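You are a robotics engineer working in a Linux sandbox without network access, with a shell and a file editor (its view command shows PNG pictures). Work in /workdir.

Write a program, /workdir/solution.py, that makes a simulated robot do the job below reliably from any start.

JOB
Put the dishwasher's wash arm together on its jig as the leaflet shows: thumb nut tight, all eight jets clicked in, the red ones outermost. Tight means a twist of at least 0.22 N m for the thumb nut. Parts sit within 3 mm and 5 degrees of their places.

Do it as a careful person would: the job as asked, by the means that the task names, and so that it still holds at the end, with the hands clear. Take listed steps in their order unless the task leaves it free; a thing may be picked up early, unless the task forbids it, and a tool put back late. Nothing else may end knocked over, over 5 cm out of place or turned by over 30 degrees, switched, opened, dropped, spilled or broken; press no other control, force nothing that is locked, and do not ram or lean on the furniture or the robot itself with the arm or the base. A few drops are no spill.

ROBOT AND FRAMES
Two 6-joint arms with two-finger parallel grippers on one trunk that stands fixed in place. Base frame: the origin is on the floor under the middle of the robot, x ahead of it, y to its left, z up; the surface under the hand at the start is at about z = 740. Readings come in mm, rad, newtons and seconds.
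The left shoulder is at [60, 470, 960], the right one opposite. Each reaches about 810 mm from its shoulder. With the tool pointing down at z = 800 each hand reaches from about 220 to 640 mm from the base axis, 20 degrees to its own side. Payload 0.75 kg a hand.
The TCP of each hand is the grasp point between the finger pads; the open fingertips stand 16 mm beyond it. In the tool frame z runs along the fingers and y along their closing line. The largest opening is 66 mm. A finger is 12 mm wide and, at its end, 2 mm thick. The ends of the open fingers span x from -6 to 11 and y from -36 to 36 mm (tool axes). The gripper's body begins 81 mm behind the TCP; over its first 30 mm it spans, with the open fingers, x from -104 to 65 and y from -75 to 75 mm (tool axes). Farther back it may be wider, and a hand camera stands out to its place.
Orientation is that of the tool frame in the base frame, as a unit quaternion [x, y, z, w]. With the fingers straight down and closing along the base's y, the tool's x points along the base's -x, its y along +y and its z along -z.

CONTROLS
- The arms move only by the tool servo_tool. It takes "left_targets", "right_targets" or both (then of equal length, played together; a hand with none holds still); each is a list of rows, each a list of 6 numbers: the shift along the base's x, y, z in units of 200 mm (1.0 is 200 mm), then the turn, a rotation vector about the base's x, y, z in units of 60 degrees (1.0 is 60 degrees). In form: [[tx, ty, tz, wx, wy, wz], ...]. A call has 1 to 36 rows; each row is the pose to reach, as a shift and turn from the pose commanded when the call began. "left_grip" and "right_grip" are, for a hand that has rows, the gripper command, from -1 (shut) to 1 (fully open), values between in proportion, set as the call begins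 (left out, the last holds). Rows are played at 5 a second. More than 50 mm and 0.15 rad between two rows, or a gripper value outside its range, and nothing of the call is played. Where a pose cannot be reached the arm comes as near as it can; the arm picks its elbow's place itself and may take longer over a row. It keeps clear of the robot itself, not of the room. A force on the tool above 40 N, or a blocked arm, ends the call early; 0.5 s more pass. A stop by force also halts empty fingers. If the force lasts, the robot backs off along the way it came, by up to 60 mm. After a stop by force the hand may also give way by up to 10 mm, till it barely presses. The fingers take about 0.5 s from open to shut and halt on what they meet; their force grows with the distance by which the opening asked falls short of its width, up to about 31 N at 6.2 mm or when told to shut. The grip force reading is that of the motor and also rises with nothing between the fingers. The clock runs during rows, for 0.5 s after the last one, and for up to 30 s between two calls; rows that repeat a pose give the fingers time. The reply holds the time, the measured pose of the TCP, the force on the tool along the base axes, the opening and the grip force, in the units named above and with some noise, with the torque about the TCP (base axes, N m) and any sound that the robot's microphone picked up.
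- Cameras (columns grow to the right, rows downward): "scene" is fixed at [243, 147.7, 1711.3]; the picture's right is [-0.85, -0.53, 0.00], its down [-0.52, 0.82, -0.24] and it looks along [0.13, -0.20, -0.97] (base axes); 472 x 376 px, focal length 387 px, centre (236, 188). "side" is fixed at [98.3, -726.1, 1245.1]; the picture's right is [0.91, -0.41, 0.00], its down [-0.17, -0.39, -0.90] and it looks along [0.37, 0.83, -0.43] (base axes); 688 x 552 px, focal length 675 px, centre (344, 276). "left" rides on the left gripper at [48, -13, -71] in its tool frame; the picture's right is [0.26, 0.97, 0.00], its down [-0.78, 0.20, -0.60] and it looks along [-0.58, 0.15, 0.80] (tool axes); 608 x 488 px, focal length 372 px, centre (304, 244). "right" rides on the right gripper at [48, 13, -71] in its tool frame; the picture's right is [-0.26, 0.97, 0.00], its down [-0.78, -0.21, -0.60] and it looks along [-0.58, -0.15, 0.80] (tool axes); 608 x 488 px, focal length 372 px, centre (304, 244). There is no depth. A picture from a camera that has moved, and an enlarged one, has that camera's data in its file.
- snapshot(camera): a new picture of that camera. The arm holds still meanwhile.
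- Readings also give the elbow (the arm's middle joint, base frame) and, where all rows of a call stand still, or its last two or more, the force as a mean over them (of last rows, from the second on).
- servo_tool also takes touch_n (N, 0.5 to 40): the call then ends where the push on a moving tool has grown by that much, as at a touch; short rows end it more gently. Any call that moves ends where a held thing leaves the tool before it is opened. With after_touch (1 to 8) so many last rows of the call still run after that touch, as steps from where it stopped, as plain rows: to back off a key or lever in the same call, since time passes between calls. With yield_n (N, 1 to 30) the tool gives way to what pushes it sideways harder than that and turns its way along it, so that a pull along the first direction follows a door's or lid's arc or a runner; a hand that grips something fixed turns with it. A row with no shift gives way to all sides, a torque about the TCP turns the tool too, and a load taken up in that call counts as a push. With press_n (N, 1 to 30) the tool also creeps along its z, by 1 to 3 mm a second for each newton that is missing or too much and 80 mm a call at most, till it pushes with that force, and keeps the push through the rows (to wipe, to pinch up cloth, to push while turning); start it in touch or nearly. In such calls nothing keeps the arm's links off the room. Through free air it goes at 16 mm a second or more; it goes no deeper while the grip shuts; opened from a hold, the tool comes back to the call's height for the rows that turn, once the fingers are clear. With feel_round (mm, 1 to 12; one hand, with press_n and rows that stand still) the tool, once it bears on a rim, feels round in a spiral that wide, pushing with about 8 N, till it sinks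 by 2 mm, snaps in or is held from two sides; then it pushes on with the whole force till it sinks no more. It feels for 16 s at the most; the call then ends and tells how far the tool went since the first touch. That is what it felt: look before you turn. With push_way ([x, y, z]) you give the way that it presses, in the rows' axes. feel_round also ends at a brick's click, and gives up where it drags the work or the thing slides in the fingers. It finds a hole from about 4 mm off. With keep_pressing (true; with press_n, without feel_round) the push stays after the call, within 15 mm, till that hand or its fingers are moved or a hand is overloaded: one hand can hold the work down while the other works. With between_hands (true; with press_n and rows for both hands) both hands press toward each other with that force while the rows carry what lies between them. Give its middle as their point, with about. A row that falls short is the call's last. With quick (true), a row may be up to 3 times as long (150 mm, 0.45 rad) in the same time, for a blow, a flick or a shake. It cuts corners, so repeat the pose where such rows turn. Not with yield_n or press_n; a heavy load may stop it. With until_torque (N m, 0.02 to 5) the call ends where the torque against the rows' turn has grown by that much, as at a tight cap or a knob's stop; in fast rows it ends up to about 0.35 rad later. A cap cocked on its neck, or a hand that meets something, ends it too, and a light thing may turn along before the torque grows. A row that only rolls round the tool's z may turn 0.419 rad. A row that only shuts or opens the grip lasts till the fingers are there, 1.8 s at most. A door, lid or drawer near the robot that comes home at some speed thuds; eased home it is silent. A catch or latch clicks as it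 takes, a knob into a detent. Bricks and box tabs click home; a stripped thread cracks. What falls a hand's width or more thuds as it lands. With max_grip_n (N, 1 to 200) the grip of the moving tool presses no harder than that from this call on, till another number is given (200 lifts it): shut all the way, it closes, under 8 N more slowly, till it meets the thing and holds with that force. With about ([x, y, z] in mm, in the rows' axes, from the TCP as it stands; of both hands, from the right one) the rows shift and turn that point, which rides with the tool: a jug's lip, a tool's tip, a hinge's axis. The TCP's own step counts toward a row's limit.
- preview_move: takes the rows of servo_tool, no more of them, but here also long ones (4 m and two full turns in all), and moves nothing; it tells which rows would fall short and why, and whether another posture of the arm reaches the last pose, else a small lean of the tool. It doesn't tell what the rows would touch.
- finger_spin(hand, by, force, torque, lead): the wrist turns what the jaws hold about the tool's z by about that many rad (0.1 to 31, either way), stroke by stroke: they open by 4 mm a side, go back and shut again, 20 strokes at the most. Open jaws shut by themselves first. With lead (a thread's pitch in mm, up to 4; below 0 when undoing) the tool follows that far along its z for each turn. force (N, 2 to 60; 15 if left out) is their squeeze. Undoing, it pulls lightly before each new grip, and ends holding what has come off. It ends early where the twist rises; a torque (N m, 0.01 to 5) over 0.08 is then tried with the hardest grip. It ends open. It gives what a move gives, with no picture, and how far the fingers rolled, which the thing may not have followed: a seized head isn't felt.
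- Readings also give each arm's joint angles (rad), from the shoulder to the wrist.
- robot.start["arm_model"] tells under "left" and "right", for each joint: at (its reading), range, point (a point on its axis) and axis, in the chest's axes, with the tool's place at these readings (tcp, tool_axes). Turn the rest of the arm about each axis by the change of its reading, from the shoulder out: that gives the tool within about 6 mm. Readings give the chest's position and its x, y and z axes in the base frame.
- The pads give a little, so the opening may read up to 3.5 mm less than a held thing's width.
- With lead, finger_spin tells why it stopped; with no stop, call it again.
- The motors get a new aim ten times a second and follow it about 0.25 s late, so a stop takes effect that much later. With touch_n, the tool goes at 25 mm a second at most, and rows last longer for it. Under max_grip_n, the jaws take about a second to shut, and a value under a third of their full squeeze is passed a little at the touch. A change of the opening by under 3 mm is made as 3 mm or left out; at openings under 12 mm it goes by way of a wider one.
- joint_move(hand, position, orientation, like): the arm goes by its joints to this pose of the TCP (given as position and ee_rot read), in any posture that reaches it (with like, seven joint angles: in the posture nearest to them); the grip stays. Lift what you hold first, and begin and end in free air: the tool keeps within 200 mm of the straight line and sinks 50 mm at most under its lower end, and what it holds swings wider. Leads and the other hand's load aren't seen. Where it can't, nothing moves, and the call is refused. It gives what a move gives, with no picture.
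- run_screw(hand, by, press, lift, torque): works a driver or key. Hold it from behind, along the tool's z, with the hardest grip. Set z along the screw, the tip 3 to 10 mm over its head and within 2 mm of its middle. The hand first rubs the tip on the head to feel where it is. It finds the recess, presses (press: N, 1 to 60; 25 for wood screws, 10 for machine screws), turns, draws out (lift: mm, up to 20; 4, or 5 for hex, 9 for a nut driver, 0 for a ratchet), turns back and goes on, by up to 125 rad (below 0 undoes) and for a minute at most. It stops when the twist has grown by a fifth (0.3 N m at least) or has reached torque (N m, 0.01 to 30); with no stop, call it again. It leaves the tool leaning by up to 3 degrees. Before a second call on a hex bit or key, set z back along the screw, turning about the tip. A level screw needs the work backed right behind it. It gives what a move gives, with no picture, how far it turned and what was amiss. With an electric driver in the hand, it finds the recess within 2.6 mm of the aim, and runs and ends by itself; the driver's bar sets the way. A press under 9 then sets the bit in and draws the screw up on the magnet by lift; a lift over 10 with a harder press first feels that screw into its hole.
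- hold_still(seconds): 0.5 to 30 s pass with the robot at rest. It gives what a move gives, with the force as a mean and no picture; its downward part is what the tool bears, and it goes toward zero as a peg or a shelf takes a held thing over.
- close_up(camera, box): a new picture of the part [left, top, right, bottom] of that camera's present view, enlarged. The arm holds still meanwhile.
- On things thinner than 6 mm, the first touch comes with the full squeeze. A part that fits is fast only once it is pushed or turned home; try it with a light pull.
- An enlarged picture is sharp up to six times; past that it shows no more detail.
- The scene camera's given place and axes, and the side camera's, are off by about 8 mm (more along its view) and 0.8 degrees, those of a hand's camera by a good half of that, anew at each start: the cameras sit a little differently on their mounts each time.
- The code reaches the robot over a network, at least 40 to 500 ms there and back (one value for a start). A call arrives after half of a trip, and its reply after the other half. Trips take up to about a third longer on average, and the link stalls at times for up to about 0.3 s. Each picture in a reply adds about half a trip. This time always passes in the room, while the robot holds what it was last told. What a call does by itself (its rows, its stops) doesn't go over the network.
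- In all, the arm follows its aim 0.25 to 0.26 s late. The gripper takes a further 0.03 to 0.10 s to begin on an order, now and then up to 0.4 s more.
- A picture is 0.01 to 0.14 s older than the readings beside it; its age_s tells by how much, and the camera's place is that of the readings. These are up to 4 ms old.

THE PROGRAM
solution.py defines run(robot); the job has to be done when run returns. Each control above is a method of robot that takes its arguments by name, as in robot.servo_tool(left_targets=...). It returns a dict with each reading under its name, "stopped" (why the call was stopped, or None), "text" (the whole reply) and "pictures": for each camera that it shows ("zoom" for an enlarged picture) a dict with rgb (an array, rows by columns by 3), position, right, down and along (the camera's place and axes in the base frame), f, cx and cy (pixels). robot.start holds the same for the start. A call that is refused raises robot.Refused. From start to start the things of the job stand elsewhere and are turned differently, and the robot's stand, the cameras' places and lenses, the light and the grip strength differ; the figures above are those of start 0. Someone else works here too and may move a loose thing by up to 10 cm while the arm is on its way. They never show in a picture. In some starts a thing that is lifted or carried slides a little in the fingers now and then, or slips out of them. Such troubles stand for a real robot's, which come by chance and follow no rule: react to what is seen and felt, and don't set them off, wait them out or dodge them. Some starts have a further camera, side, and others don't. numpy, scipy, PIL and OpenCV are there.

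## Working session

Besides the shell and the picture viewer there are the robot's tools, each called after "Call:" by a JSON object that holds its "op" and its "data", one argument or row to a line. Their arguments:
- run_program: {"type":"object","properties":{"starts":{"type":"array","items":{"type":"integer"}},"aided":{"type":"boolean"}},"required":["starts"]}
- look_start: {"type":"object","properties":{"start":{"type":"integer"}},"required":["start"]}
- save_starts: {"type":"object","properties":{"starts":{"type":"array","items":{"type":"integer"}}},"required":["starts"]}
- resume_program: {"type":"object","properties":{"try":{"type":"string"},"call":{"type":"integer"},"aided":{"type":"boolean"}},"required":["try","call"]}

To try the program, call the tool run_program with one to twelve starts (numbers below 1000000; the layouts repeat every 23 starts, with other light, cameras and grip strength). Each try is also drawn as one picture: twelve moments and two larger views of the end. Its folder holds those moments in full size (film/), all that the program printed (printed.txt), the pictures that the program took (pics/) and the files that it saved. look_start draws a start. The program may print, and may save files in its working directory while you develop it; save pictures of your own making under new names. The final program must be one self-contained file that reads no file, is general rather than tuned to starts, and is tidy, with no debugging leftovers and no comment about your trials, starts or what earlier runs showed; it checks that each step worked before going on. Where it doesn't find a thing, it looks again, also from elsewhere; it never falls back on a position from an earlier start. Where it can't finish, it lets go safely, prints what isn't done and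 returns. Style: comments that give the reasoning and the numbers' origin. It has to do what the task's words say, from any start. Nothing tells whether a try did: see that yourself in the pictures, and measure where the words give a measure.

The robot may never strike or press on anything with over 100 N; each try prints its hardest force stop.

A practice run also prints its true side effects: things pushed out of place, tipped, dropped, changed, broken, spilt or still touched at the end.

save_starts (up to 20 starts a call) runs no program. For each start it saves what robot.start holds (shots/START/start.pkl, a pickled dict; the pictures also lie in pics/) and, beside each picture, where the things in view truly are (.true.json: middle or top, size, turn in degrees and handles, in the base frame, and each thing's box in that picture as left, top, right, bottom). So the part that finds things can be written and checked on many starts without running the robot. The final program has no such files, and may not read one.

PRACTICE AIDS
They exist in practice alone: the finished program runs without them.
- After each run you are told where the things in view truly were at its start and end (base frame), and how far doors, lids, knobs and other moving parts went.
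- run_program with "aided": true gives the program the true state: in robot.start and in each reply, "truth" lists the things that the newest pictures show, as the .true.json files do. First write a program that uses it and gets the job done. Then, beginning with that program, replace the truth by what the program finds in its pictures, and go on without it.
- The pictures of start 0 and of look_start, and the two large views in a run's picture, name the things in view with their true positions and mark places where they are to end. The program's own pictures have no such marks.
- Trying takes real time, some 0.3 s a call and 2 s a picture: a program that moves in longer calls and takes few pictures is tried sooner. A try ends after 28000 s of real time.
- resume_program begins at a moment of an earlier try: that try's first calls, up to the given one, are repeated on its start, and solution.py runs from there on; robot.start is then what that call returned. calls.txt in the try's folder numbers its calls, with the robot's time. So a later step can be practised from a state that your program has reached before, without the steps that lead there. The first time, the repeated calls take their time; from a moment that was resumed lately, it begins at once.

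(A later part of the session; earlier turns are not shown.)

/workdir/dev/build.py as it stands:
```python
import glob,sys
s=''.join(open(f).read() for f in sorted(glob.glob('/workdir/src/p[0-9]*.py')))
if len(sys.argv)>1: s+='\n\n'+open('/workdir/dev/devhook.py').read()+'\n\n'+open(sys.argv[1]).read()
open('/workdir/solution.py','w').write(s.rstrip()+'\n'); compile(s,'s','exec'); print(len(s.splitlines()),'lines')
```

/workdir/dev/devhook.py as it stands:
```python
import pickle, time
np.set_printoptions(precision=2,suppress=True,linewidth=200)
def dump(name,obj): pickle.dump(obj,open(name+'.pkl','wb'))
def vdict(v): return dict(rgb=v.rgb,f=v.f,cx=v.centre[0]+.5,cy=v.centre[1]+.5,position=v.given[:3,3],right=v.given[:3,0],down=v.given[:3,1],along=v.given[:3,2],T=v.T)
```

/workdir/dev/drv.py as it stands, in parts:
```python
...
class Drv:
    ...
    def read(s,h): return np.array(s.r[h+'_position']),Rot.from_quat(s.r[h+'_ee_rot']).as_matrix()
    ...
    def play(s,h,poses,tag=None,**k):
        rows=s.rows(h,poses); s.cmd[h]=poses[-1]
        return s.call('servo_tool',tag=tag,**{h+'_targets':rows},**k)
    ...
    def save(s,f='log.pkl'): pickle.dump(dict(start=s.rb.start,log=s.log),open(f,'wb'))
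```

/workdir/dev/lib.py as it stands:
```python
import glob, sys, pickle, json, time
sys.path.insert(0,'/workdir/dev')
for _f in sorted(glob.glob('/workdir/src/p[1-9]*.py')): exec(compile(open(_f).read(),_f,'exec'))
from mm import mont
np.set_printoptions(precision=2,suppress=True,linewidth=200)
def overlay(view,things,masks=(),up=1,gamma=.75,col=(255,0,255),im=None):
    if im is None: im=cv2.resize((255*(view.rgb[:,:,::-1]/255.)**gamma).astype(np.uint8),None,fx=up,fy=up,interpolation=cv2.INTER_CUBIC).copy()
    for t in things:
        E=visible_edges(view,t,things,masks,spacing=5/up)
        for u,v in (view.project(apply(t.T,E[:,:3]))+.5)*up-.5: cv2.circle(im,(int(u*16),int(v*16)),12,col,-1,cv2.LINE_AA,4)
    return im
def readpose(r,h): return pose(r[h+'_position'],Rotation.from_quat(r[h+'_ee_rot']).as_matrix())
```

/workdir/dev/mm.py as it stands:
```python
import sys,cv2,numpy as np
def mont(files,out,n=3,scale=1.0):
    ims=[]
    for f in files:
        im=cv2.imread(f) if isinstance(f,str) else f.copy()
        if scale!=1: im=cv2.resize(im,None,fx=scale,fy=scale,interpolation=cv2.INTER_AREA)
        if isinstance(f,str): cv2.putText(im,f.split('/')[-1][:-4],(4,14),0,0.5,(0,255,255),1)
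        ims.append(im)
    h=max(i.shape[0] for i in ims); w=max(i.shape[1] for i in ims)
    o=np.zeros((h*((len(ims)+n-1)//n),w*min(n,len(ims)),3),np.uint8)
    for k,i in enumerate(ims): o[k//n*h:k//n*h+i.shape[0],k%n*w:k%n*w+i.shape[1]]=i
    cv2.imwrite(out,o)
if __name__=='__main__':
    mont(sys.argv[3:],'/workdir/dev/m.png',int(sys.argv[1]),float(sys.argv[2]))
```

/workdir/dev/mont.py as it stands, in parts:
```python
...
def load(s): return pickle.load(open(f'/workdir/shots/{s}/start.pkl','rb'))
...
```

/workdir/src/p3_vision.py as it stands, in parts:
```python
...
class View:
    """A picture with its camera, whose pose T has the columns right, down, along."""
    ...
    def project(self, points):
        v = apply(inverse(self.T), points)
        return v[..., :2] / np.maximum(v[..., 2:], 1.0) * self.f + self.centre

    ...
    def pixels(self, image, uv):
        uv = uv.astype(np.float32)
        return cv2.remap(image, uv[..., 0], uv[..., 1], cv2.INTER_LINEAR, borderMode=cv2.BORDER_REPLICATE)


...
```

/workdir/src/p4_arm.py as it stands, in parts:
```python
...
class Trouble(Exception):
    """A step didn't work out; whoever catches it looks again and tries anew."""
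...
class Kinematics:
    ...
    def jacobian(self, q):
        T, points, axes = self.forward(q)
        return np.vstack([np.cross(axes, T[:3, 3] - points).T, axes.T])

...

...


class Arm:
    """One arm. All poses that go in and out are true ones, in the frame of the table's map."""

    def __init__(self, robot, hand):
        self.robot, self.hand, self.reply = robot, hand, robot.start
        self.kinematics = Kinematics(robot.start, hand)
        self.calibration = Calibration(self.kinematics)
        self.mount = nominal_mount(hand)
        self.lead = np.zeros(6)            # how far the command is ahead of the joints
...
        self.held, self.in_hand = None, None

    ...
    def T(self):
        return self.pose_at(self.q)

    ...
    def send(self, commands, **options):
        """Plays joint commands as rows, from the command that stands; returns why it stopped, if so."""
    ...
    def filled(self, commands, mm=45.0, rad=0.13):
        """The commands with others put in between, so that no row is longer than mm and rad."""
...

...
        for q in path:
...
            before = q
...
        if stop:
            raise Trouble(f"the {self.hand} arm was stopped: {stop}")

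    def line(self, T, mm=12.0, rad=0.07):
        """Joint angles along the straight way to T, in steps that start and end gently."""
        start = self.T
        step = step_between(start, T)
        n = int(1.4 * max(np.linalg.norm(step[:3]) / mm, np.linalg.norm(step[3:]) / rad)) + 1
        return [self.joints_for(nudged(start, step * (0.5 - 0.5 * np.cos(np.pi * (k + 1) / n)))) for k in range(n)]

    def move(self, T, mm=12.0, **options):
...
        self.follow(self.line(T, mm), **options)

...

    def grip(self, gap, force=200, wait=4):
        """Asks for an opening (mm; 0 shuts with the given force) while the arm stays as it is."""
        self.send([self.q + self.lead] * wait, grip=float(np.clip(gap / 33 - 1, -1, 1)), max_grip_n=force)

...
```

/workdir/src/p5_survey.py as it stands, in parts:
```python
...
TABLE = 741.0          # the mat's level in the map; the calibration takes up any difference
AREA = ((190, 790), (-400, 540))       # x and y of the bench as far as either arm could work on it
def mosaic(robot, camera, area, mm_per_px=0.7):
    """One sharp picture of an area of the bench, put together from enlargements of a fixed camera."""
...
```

```bash
cd /workdir
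python3 - <<'EOF'
import re
s=open('/workdir/src/p4_arm.py').read()
a=s.index("        # A joint stays put till"); b=s.index("        self.held, self.in_hand")
s=s[:a]+'''        self.lead = np.zeros(6)            # how far the command is ahead of the joints
        self.side = np.zeros(6)            # the way that each joint moved last
'''+s[b:]
a=s.index("    def follow("); b=s.index("    def line(")
s=s[:a]+'''    def follow(self, path, wait=1, play=1.0, **options):
        """Moves through joint angles, one a row. A joint that turns back is led through its play."""
        before, side, commands = self.q, self.side, []
        for q in path:
            side = np.where(np.abs(q - before) > STILL, np.sign(q - before), side)
            commands.append(q + self.lead + play * PLAY * (side - self.side))
            before = q
        stop = self.send(self.filled(commands + commands[-1:] * wait), **options)
        self.side = side
        if stop:
            raise Trouble(f"the {self.hand} arm was stopped: {stop}")

'''+s[b:]
a=s.index("    def move("); b=s.index("    def grip(")
s=s[:a]+'''    def move(self, T, mm=12.0, **options):
        """Goes straight to T through free air; it ends some millimetres off."""
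        self.follow(self.line(T, mm), **options)

    def step(self, change):
        """A small step (see nudged). The joints' own jolts loosen them, so half the play is enough."""
        self.follow([self.q + np.linalg.solve(self.kinematics.jacobian(self.q), change)], wait=0, play=0.5)

'''+s[b:]
s=s.replace('''class Arm:
''','''# A joint stays put till its command leads it by about this much (rad; from slow moves to and fro).
PLAY = np.array([2.5, 14, 6, 2, 2, 3]) / 1000
STILL = np.array([0.4, 1.5, 0.8, 2, 2, 4]) / 1000      # less than this is no move of a joint


class Arm:
''')
open('/workdir/src/p4_arm.py','w').write(s)
EOF
cat > dev/e6.py <<'EOF'
def run(robot):
    A={h:Arm(robot,h) for h in('left','right')}
    for h in A:
        a=A[h]; g=np.array([-1.5 if h=='left' else 1.5,-.1,1.6,0,1.64,0]); q0=a.q; a.follow([q0+(g-q0)*k/10 for k in range(1,11)])
    v=mosaic(robot,'scene',AREA)
    r=robot.hold_still(seconds=.5)
    p=robot.snapshot(camera='scene')
    dump('survey',dict(view=vdict(v),truth=p.get('truth'),start=robot.start))
    from PIL import Image
    Image.fromarray(v.rgb).save('mosaic.png')
EOF
python3 dev/build.py dev/e6.py; cat dev/truth.py; cat dev/e1.py | head -30
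```

```text
729 lines
import json,glob,sys
def truth(s):
    T=[]
    for f in sorted(glob.glob(f'/workdir/shots/{s}/pics/*.true.json')):
        for t in json.load(open(f))['things']:
            if not any(u['name']==t['name'] and u['centre']==t['centre'] for u in T): T.append(t)
    return T
if __name__=='__main__':
    import pickle
    for s in map(int,sys.argv[1:]):
        d=pickle.load(open(f'/workdir/shots/{s}/start.pkl','rb'))
        print('==',s,d['left_position'],d['right_position'],d['chest position'], 'shoulders',d['arm_model']['left']['point'][1],d['arm_model']['right']['point'][1], 'f', [p['f'] for p in d['pictures'].values()])
        for t in sorted(truth(s),key=lambda t:t['name']):
            if any(k in t['name'] for k in ('jet','wash','bush','thrust','thumb','jig','scrap')): print('  ',t['name'],t['centre'],t['size'],t['yaw'],t['tilt'],t['foot_top_z'],{k:v for k,v in t.items() if k not in('name','centre','size','yaw','tilt','foot_top_z','box')})
def run(robot):
    A={h:Arm(robot,h) for h in('left','right')}
    for h,a in A.items():
        T=a.kinematics.forward(a.q)[0]; print(h,a.q,np.array(a.reading('joint angles')),a.kinematics.limits.T,T[:3,3]-a.reading('position'))
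        s=1 if h=='left' else -1
        g=np.array([-s*1.5,-.1,1.6,0,1.64,0]); q0=a.q
        a.follow([q0+(g-q0)*k/10 for k in range(1,11)]); a.lead=np.zeros(6); print(a.T[:3,3],a.q-g)
    t=time.time(); v=mosaic(robot,'scene',AREA); print(v.size,time.time()-t)
    dump('survey',dict(view=vdict(v),truth=robot.hold_still(seconds=.5).get('truth'),start=robot.start))
    rng=np.random.default_rng(1)
    for h,a in A.items():
        s=1 if h=='left' else -1; g=a.q
        T=pose([430,s*130,900],turn([-s*.2,-.3,0])@np.diag([-1.,1,-1])); q0=a.q; q1=a.joints_for(T)
        a.follow([q0+(q1-q0)*k/10 for k in range(1,11)]); a.lead=np.zeros(6); print(h,'arrive',step_between(T,a.T)[:3])
        for k in range(12):
            T2=nudged(T,np.r_[rng.normal(0,2,3),rng.normal(0,.005,3)]); m=[]
            for i in range(3):
                a.settle(T2,.2,1); m.append(a.miss(T2))
            print(np.array(m),a.play*1000,np.array(a.reading('wrist_force')))
        p=a.T; a.reply=robot.hold_still(seconds=4); print('creep',step_between(p,a.T)[:3])
        q0=a.q; a.follow([q0+(g-q0)*k/10 for k in range(1,11)]); a.lead=np.zeros(6)
```

Call:
{"op": "run_program", "data": {
  "starts": [2,3,4,5,6,7,8,9,10,11],
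  "aided": true
}}

```text
start 2: the program ran to its end; ended at 17 s after 19 calls; force stops 0; side effects: none; picture: runs/010_start2/film.png
truly, at the start (base frame, mm): bearing bush middle [292.0, 270.0, 758.0], turned 41.0 degrees; wash arm middle [577.0, 77.0, 755.0], turned 104.0 degrees; thrust ring middle [320.0, -193.0, 747.0], turned -54.0 degrees; thumb nut middle [336.0, -48.0, 750.0], turned -167.0 degrees; blue jet middle [430.0, 175.0, 750.0], turned -174.0 degrees; blue jet middle [474.0, 68.0, 756.0], turned -85.0 degrees; blue jet middle [401.0, -16.0, 750.0], turned 115.0 degrees; red jet middle [478.0, 197.0, 750.0], turned -65.0 degrees; blue jet middle [430.0, 61.0, 751.0], turned 174.0 degrees; blue jet middle [284.0, -55.0, 750.0], turned 36.0 degrees; blue jet middle [522.0, -121.0, 750.0], turned 4.0 degrees; red jet middle [450.0, 256.0, 748.0], turned -137.0 degrees; jet drainer middle [345.0, 110.0, 749.0], turned -90.0 degrees; scrap tray middle [385.0, 350.0, 756.0], turned -90.0 degrees; knurled nut middle [475.0, 495.0, 890.0], turned -90.0 degrees; spray guard middle [475.0, 495.0, 872.0], turned -90.0 degrees
truly, at the end (base frame, mm): bearing bush middle [292.0, 270.0, 758.0], turned 41.0 degrees; wash arm middle [577.0, 77.0, 755.0], turned 104.0 degrees; thrust ring middle [320.0, -193.0, 747.0], turned -54.0 degrees; thumb nut middle [336.0, -48.0, 750.0], turned -167.0 degrees; blue jet middle [430.0, 175.0, 750.0], turned -174.0 degrees; blue jet middle [474.0, 68.0, 756.0], turned -85.0 degrees; blue jet middle [401.0, -16.0, 750.0], turned 115.0 degrees; red jet middle [478.0, 197.0, 750.0], turned -65.0 degrees; blue jet middle [430.0, 61.0, 751.0], turned 174.0 degrees; blue jet middle [284.0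, -55.0, 750.0], turned 36.0 degrees; blue jet middle [522.0, -121.0, 750.0], turned 4.0 degrees; red jet middle [450.0, 256.0, 748.0], turned -137.0 degrees; jet drainer middle [345.0, 110.0, 749.0], turned -90.0 degrees

start 3: the program ran to its end; ended at 18 s after 19 calls; force stops 0; side effects: none; picture: runs/010_start3/film.png
truly, at the start (base frame, mm): bearing bush middle [372.0, -122.0, 758.0], turned -64.0 degrees; wash arm middle [625.0, 74.0, 755.0], turned -99.0 degrees; thrust ring middle [346.0, -9.0, 747.0], turned 160.0 degrees; thumb nut middle [428.0, 56.0, 750.0], turned 65.0 degrees; blue jet middle [328.0, 297.0, 750.0], turned 21.0 degrees; blue jet middle [533.0, 331.0, 750.0], turned -129.0 degrees; blue jet middle [318.0, -101.0, 750.0], turned -103.0 degrees; red jet middle [464.0, 118.0, 750.0], turned 165.0 degrees; blue jet middle [423.0, -32.0, 750.0], turned 174.0 degrees; blue jet middle [361.0, 70.0, 750.0], turned 88.0 degrees; blue jet middle [501.0, 242.0, 750.0], turned 87.0 degrees; red jet middle [330.0, 349.0, 749.0], turned 56.0 degrees; jet drainer middle [395.0, 210.0, 749.0], turned -90.0 degrees
truly, at the end (base frame, mm): bearing bush middle [372.0, -122.0, 758.0], turned -64.0 degrees; wash arm middle [625.0, 74.0, 755.0], turned -99.0 degrees; thrust ring middle [346.0, -9.0, 747.0], turned 160.0 degrees; thumb nut middle [428.0, 56.0, 750.0], turned 65.0 degrees; blue jet middle [328.0, 297.0, 750.0], turned 21.0 degrees; blue jet middle [533.0, 331.0, 750.0], turned -129.0 degrees; blue jet middle [318.0, -101.0, 750.0], turned -103.0 degrees; red jet middle [464.0, 118.0, 750.0], turned 165.0 degrees; blue jet middle [423.0, -32.0, 750.0], turned 174.0 degrees; blue jet middle [361.0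, 70.0, 750.0], turned 88.0 degrees; blue jet middle [501.0, 242.0, 750.0], turned 87.0 degrees; red jet middle [330.0, 349.0, 749.0], turned 56.0 degrees

start 4: the program ran to its end; ended at 13 s after 16 calls; force stops 0; side effects: none; picture: runs/010_start4/film.png
truly, at the start (base frame, mm): bearing bush middle [395.0, 184.0, 758.0], turned -131.0 degrees; wash arm middle [514.0, 50.0, 755.0], turned -93.0 degrees; thrust ring middle [340.0, -176.0, 747.0], turned -31.0 degrees; thumb nut middle [445.0, -290.0, 750.0], turned -117.0 degrees; blue jet middle [336.0, -122.0, 750.0], turned 11.0 degrees; blue jet middle [342.0, -70.0, 750.0], turned 91.0 degrees; blue jet middle [346.0, 14.0, 750.0], turned -15.0 degrees; red jet middle [505.0, -165.0, 750.0], turned 154.0 degrees; blue jet middle [389.0, -71.0, 756.0], turned 46.0 degrees; blue jet middle [294.0, -158.0, 750.0], turned -86.0 degrees; blue jet middle [451.0, 104.0, 750.0], turned 159.0 degrees; red jet middle [350.0, 78.0, 750.0], turned -83.0 degrees; jet drainer middle [295.0, 60.0, 749.0], turned -90.0 degrees; scrap tray middle [335.0, 300.0, 756.0], turned -90.0 degrees; knurled nut middle [425.0, 445.0, 890.0], turned -90.0 degrees; spray guard middle [425.0, 445.0, 872.0], turned -90.0 degrees
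truly, at the end (base frame, mm): bearing bush middle [395.0, 184.0, 758.0], turned -131.0 degrees; wash arm middle [514.0, 50.0, 755.0], turned -93.0 degrees; thrust ring middle [340.0, -176.0, 747.0], turned -31.0 degrees; thumb nut middle [445.0, -290.0, 750.0], turned -117.0 degrees; blue jet middle [336.0, -122.0, 750.0], turned 11.0 degrees; blue jet middle [342.0, -70.0, 750.0], turned 91.0 degrees; blue jet middle [346.0, 14.0, 750.0], turned -15.0 degrees; red jet middle [505.0, -165.0, 750.0], turned 154.0 degrees; blue jet middle [389.0, -71.0, 756.0], turned 46.0 degrees; blue jet middle [294.0, -158.0, 750.0], turned -86.0 degrees; blue jet middle [451.0, 104.0, 750.0], turned 159.0 degrees; red jet middle [350.0, 78.0, 750.0], turned -83.0 degrees; jet drainer middle [295.0, 60.0, 749.0], turned -90.0 degrees; scrap tray middle [335.0, 300.0, 756.0], turned -90.0 degrees

start 5: the program ran to its end; ended at 16 s after 22 calls; force stops 0; side effects: none; picture: runs/010_start5/film.png
truly, at the start (base frame, mm): bearing bush middle [534.0, -47.0, 758.0], turned 52.0 degrees; wash arm middle [595.0, 244.0, 755.0], turned -91.0 degrees; thrust ring middle [406.0, 9.0, 747.0], turned -154.0 degrees; thumb nut middle [375.0, -59.0, 750.0], turned -131.0 degrees; blue jet middle [402.0, 130.0, 750.0], turned 96.0 degrees; blue jet middle [467.0, 239.0, 750.0], turned -105.0 degrees; blue jet middle [332.0, 71.0, 750.0], turned 169.0 degrees; red jet middle [698.0, 128.0, 750.0], turned 52.0 degrees; blue jet middle [643.0, 330.0, 750.0], turned -68.0 degrees; blue jet middle [500.0, 306.0, 750.0], turned 76.0 degrees; blue jet middle [356.0, 141.0, 750.0], turned -178.0 degrees; red jet middle [513.0, 62.0, 756.0], turned -64.0 degrees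; jet drainer middle [395.0, 260.0, 749.0], turned -90.0 degrees; scrap tray middle [435.0, 500.0, 756.0], turned -90.0 degrees; knurled nut middle [525.0, 645.0, 890.0], turned -90.0 degrees; spray guard middle [525.0, 645.0, 872.0], turned -90.0 degrees
truly, at the end (base frame, mm): bearing bush middle [534.0, -47.0, 758.0], turned 52.0 degrees; wash arm middle [595.0, 244.0, 755.0], turned -91.0 degrees; thrust ring middle [406.0, 9.0, 747.0], turned -154.0 degrees; thumb nut middle [375.0, -59.0, 750.0], turned -131.0 degrees; blue jet middle [402.0, 130.0, 750.0], turned 96.0 degrees; blue jet middle [467.0, 239.0, 750.0], turned -105.0 degrees; blue jet middle [332.0, 71.0, 750.0], turned 169.0 degrees; red jet middle [698.0, 128.0, 750.0], turned 52.0 degrees; blue jet middle [643.0, 330.0, 750.0], turned -68.0 degrees; blue jet middle [500.0, 306.0, 750.0], turned 76.0 degrees; blue jet middle [356.0, 141.0, 750.0], turned -178.0 degrees; red jet middle [513.0, 62.0, 756.0], turned -64.0 degrees

start 6: the program ran to its end; ended at 20 s after 18 calls; force stops 0; side effects: none; picture: runs/010_start6/film.png
truly, at the start (base frame, mm): bearing bush middle [396.0, 49.0, 758.0], turned 75.0 degrees; wash arm middle [624.0, 126.0, 755.0], turned -93.0 degrees; thrust ring middle [480.0, -146.0, 747.0], turned -51.0 degrees; thumb nut middle [516.0, -82.0, 750.0], turned 173.0 degrees; blue jet middle [482.0, 217.0, 750.0], turned -109.0 degrees; blue jet middle [307.0, 209.0, 748.0], turned 64.0 degrees; blue jet middle [424.0, -121.0, 750.0], turned -37.0 degrees; red jet middle [540.0, 130.0, 756.0], turned 71.0 degrees; blue jet middle [700.0, 185.0, 748.0], turned 138.0 degrees; blue jet middle [424.0, -21.0, 750.0], turned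 112.0 degrees; blue jet middle [465.0, 247.0, 750.0], turned -63.0 degrees; red jet middle [368.0, -50.0, 750.0], turned 78.0 degrees; jet drainer middle [394.0, 177.0, 749.0], turned -90.0 degrees; scrap tray middle [435.0, 450.0, 756.0], turned -90.0 degrees
truly, at the end (base frame, mm): bearing bush middle [396.0, 49.0, 758.0], turned 75.0 degrees; wash arm middle [624.0, 126.0, 755.0], turned -93.0 degrees; thrust ring middle [480.0, -146.0, 747.0], turned -51.0 degrees; thumb nut middle [516.0, -82.0, 750.0], turned 173.0 degrees; blue jet middle [482.0, 217.0, 750.0], turned -109.0 degrees; blue jet middle [307.0, 209.0, 748.0], turned 64.0 degrees; blue jet middle [424.0, -121.0, 750.0], turned -37.0 degrees; red jet middle [540.0, 130.0, 756.0], turned 71.0 degrees; blue jet middle [700.0, 185.0, 748.0], turned 138.0 degrees; blue jet middle [424.0, -21.0, 750.0], turned 112.0 degrees; blue jet middle [465.0, 247.0, 750.0], turned -63.0 degrees; red jet middle [368.0, -50.0, 750.0], turned 78.0 degrees

start 7: the program ran to its end; ended at 23 s after 20 calls; force stops 0; side effects: none; picture: runs/010_start7/film.png
truly, at the start (base frame, mm): bearing bush middle [410.0, 51.0, 758.0], turned -32.0 degrees; wash arm middle [634.0, 233.0, 755.0], turned 99.0 degrees; thrust ring middle [349.0, 64.0, 747.0], turned -32.0 degrees; thumb nut middle [344.0, 0.0, 750.0], turned 63.0 degrees; blue jet middle [488.0, 86.0, 756.0], turned 130.0 degrees; blue jet middle [467.0, 6.0, 750.0], turned -146.0 degrees; blue jet middle [324.0, -146.0, 750.0], turned -64.0 degrees; red jet middle [510.0, 225.0, 750.0], turned 61.0 degrees; blue jet middle [454.0, 135.0, 750.0], turned 9.0 degrees; blue jet middle [519.0, -76.0, 750.0], turned -138.0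 degrees; blue jet middle [552.0, 110.0, 756.0], turned 33.0 degrees; red jet middle [318.0, 250.0, 750.0], turned -69.0 degrees; jet drainer middle [395.0, 210.0, 749.0], turned -90.0 degrees; scrap tray middle [435.0, 450.0, 756.0], turned -90.0 degrees
truly, at the end (base frame, mm): bearing bush middle [410.0, 51.0, 758.0], turned -32.0 degrees; wash arm middle [634.0, 233.0, 755.0], turned 99.0 degrees; thrust ring middle [349.0, 64.0, 747.0], turned -32.0 degrees; thumb nut middle [344.0, 0.0, 750.0], turned 63.0 degrees; blue jet middle [488.0, 86.0, 756.0], turned 130.0 degrees; blue jet middle [467.0, 6.0, 750.0], turned -146.0 degrees; blue jet middle [324.0, -146.0, 750.0], turned -64.0 degrees; red jet middle [510.0, 225.0, 750.0], turned 61.0 degrees; blue jet middle [454.0, 135.0, 750.0], turned 9.0 degrees; blue jet middle [519.0, -76.0, 750.0], turned -138.0 degrees; blue jet middle [552.0, 110.0, 756.0], turned 33.0 degrees; red jet middle [318.0, 250.0, 750.0], turned -69.0 degrees

start 8: the program ran to its end; ended at 15 s after 20 calls; force stops 0; side effects: none; picture: runs/010_start8/film.png
truly, at the start (base frame, mm): bearing bush middle [364.0, -162.0, 758.0], turned -150.0 degrees; wash arm middle [630.0, -36.0, 755.0], turned 93.0 degrees; thrust ring middle [524.0, -227.0, 747.0], turned 138.0 degrees; thumb nut middle [344.0, -231.0, 750.0], turned 77.0 degrees; blue jet middle [339.0, -52.0, 750.0], turned -54.0 degrees; blue jet middle [449.0, -60.0, 750.0], turned -85.0 degrees; blue jet middle [313.0, 260.0, 754.0], turned 129.0 degrees; red jet middle [569.0, -160.0, 750.0], turned 90.0 degrees; blue jet middle [429.0, -197.0, 750.0], turned 47.0 degrees; blue jet middle [403.0, -27.0, 750.0], turned -158.0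 degrees; blue jet middle [464.0, 179.0, 750.0], turned -75.0 degrees; red jet middle [541.0, 222.0, 750.0], turned 37.0 degrees; jet drainer middle [395.0, 110.0, 749.0], turned -90.0 degrees; scrap tray middle [435.0, 350.0, 756.0], turned -90.0 degrees
truly, at the end (base frame, mm): bearing bush middle [364.0, -162.0, 758.0], turned -150.0 degrees; wash arm middle [630.0, -36.0, 755.0], turned 93.0 degrees; thrust ring middle [524.0, -227.0, 747.0], turned 138.0 degrees; thumb nut middle [344.0, -231.0, 750.0], turned 77.0 degrees; blue jet middle [339.0, -52.0, 750.0], turned -54.0 degrees; blue jet middle [449.0, -60.0, 750.0], turned -85.0 degrees; blue jet middle [313.0, 260.0, 754.0], turned 129.0 degrees; red jet middle [569.0, -160.0, 750.0], turned 90.0 degrees; blue jet middle [429.0, -197.0, 750.0], turned 47.0 degrees; blue jet middle [403.0, -27.0, 750.0], turned -158.0 degrees; blue jet middle [464.0, 179.0, 750.0], turned -75.0 degrees; red jet middle [541.0, 222.0, 750.0], turned 37.0 degrees

start 9: the program ran to its end; ended at 23 s after 20 calls; force stops 0; side effects: none; picture: runs/010_start9/film.png
truly, at the start (base frame, mm): bearing bush middle [497.0, 156.0, 758.0], turned 47.0 degrees; wash arm middle [580.0, 15.0, 755.0], turned 93.0 degrees; thrust ring middle [303.0, -141.0, 747.0], turned -34.0 degrees; thumb nut middle [380.0, -113.0, 750.0], turned 160.0 degrees; blue jet middle [413.0, 18.0, 750.0], turned 171.0 degrees; blue jet middle [498.0, 230.0, 750.0], turned -48.0 degrees; blue jet middle [291.0, -55.0, 750.0], turned 79.0 degrees; red jet middle [287.0, 135.0, 750.0], turned -19.0 degrees; blue jet middle [362.0, 260.0, 748.0], turned 131.0 degrees; blue jet middle [420.0, -209.0, 750.0], turned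 163.0 degrees; blue jet middle [300.0, 228.0, 750.0], turned 162.0 degrees; red jet middle [500.0, 12.0, 756.0], turned 92.0 degrees; jet drainer middle [345.0, 110.0, 749.0], turned -90.0 degrees; scrap tray middle [385.0, 350.0, 756.0], turned -90.0 degrees
truly, at the end (base frame, mm): bearing bush middle [497.0, 156.0, 758.0], turned 47.0 degrees; wash arm middle [580.0, 15.0, 755.0], turned 93.0 degrees; thrust ring middle [303.0, -141.0, 747.0], turned -34.0 degrees; thumb nut middle [380.0, -113.0, 750.0], turned 160.0 degrees; blue jet middle [413.0, 18.0, 750.0], turned 171.0 degrees; blue jet middle [498.0, 230.0, 750.0], turned -48.0 degrees; blue jet middle [291.0, -55.0, 750.0], turned 79.0 degrees; red jet middle [287.0, 135.0, 750.0], turned -19.0 degrees; blue jet middle [362.0, 260.0, 748.0], turned 131.0 degrees; blue jet middle [420.0, -209.0, 750.0], turned 163.0 degrees; blue jet middle [300.0, 228.0, 750.0], turned 162.0 degrees; red jet middle [500.0, 12.0, 756.0], turned 92.0 degrees; jet drainer middle [345.0, 110.0, 749.0], turned -90.0 degrees

start 10: the program ran to its end; ended at 13 s after 19 calls; force stops 0; side effects: none; picture: runs/010_start10/film.png
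truly, at the start (base frame, mm): bearing bush middle [388.0, -161.0, 758.0], turned 34.0 degrees; wash arm middle [589.0, -6.0, 755.0], turned -75.0 degrees; thrust ring middle [319.0, -76.0, 747.0], turned -136.0 degrees; thumb nut middle [305.0, 8.0, 750.0], turned 175.0 degrees; blue jet middle [456.0, 292.0, 750.0], turned 32.0 degrees; blue jet middle [386.0, 312.0, 748.0], turned -91.0 degrees; blue jet middle [576.0, 206.0, 750.0], turned -152.0 degrees; red jet middle [369.0, -14.0, 750.0], turned 82.0 degrees; blue jet middle [277.0, 170.0, 750.0], turned 25.0 degrees; blue jet middle [395.0, -78.0, 750.0], turned -110.0 degrees; blue jet middle [313.0, -188.0, 750.0], turned -102.0 degrees; red jet middle [452.0, 175.0, 750.0], turned -160.0 degrees; jet drainer middle [345.0, 160.0, 749.0], turned -90.0 degrees; scrap tray middle [385.0, 400.0, 756.0], turned -90.0 degrees; knurled nut middle [475.0, 545.0, 890.0], turned -90.0 degrees; spray guard middle [475.0, 545.0, 872.0], turned -90.0 degrees
truly, at the end (base frame, mm): bearing bush middle [388.0, -161.0, 758.0], turned 34.0 degrees; wash arm middle [589.0, -6.0, 755.0], turned -75.0 degrees; thrust ring middle [319.0, -76.0, 747.0], turned -136.0 degrees; thumb nut middle [305.0, 8.0, 750.0], turned 175.0 degrees; blue jet middle [456.0, 292.0, 750.0], turned 32.0 degrees; blue jet middle [386.0, 312.0, 748.0], turned -91.0 degrees; blue jet middle [576.0, 206.0, 750.0], turned -152.0 degrees; red jet middle [369.0, -14.0, 750.0], turned 82.0 degrees; blue jet middle [277.0, 170.0, 750.0], turned 25.0 degrees; blue jet middle [395.0, -78.0, 750.0], turned -110.0 degrees; blue jet middle [313.0, -188.0, 750.0], turned -102.0 degrees; red jet middle [452.0, 175.0, 750.0], turned -160.0 degrees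; jet drainer middle [345.0, 160.0, 749.0], turned -90.0 degrees

start 11: the program ran to its end; ended at 19 s after 18 calls; force stops 0; side effects: none; picture: runs/010_start11/film.png
truly, at the start (base frame, mm): bearing bush middle [340.0, -284.0, 758.0], turned 113.0 degrees; wash arm middle [606.0, -61.0, 755.0], turned -87.0 degrees; thrust ring middle [374.0, -205.0, 747.0], turned 148.0 degrees; thumb nut middle [513.0, -228.0, 750.0], turned 160.0 degrees; blue jet middle [461.0, 111.0, 750.0], turned 132.0 degrees; blue jet middle [329.0, -68.0, 750.0], turned 165.0 degrees; blue jet middle [302.0, 209.0, 749.0], turned 128.0 degrees; red jet middle [336.0, -116.0, 750.0], turned 101.0 degrees; blue jet middle [471.0, -19.0, 756.0], turned -116.0 degrees; blue jet middle [422.0, 19.0, 750.0], turned 131.0 degrees; blue jet middle [486.0, 94.0, 750.0], turned -95.0 degrees; red jet middle [532.0, 21.0, 750.0], turned 151.0 degrees; jet drainer middle [345.0, 60.0, 749.0], turned -90.0 degrees; scrap tray middle [385.0, 300.0, 756.0], turned -90.0 degrees; knurled nut middle [475.0, 445.0, 890.0], turned -90.0 degrees; spray guard middle [475.0, 445.0, 872.0], turned -90.0 degrees
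truly, at the end (base frame, mm): bearing bush middle [340.0, -284.0, 758.0], turned 113.0 degrees; wash arm middle [606.0, -61.0, 755.0], turned -87.0 degrees; thrust ring middle [374.0, -205.0, 747.0], turned 148.0 degrees; thumb nut middle [513.0, -228.0, 750.0], turned 160.0 degrees; blue jet middle [461.0, 111.0, 750.0], turned 132.0 degrees; blue jet middle [329.0, -68.0, 750.0], turned 165.0 degrees; blue jet middle [302.0, 209.0, 749.0], turned 128.0 degrees; red jet middle [336.0, -116.0, 750.0], turned 101.0 degrees; blue jet middle [471.0, -19.0, 756.0], turned -116.0 degrees; blue jet middle [422.0, 19.0, 750.0], turned 131.0 degrees; blue jet middle [486.0, 94.0, 750.0], turned -95.0 degrees; red jet middle [532.0, 21.0, 750.0], turned 151.0 degrees
```

```bash
cd /workdir; cat > dev/surv.py <<'EOF'
from lib import *
def load_survey(s):
    f=sorted(glob.glob(f'/workdir/runs/*_start{s}/survey.pkl'))[-1]; d=pickle.load(open(f,'rb')); return View(d['view']),d
EOF
cat > dev/t1.py <<'EOF'
from surv import *
def ortho(v,z=TABLE,res=1.0):
    (x0,x1),(y0,y1)=AREA
    X,Y=np.meshgrid(np.arange(x1,x0,-res),np.arange(y1,y0,-res),indexing='ij')
    return v.pixels(v.rgb,v.project(np.dstack([X,Y,X*0+z])))
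ims=[]
for s in range(12):
    v,d=load_survey(s); ims.append(ortho(v)[:,:,::-1].copy()); print(s,v.size,v.T[:3,3],v.f)
mont(ims[:6],'/workdir/dev/m.png',2,1); mont(ims[6:],'/workdir/dev/m2.png',2,1)
EOF
cd dev; python3 t1.py
```

```text
0 [1320 1337] [ 243.   147.7 1711.3] 1393.28592667456
1 [1221 1263] [ 226.8  481.6 1748.4] 1561.0040986231804
2 [1611 1243] [  49.9  141.3 1733.2] 1514.9597825873607
3 [1591 1246] [ 665.8  -77.5 1745.3] 1429.9438978576775
4 [1372  899] [ 508.7  -58.2 2073.9] 1870.4650409424273
5 [1642 1440] [ 272.   -10.7 1740.9] 1424.8111224628612
6 [1638 1380] [ 241.9 -104.7 1759.3] 1476.9042291363432
7 [1532 1109] [ 241.3   32.  1771.5] 1473.7817106383989
8 [1532 1174] [  16.7   78.2 2085.1] 1995.3716548092805
9 [1578 1199] [  95.   -73.9 2099.8] 1991.0215048193381
10 [1445 1317] [  74.9  423.9 2043.3] 1977.5786627456664
11 [1660 1393] [ 219.9 -109.7 1777.8] 1511.1101068757498
```

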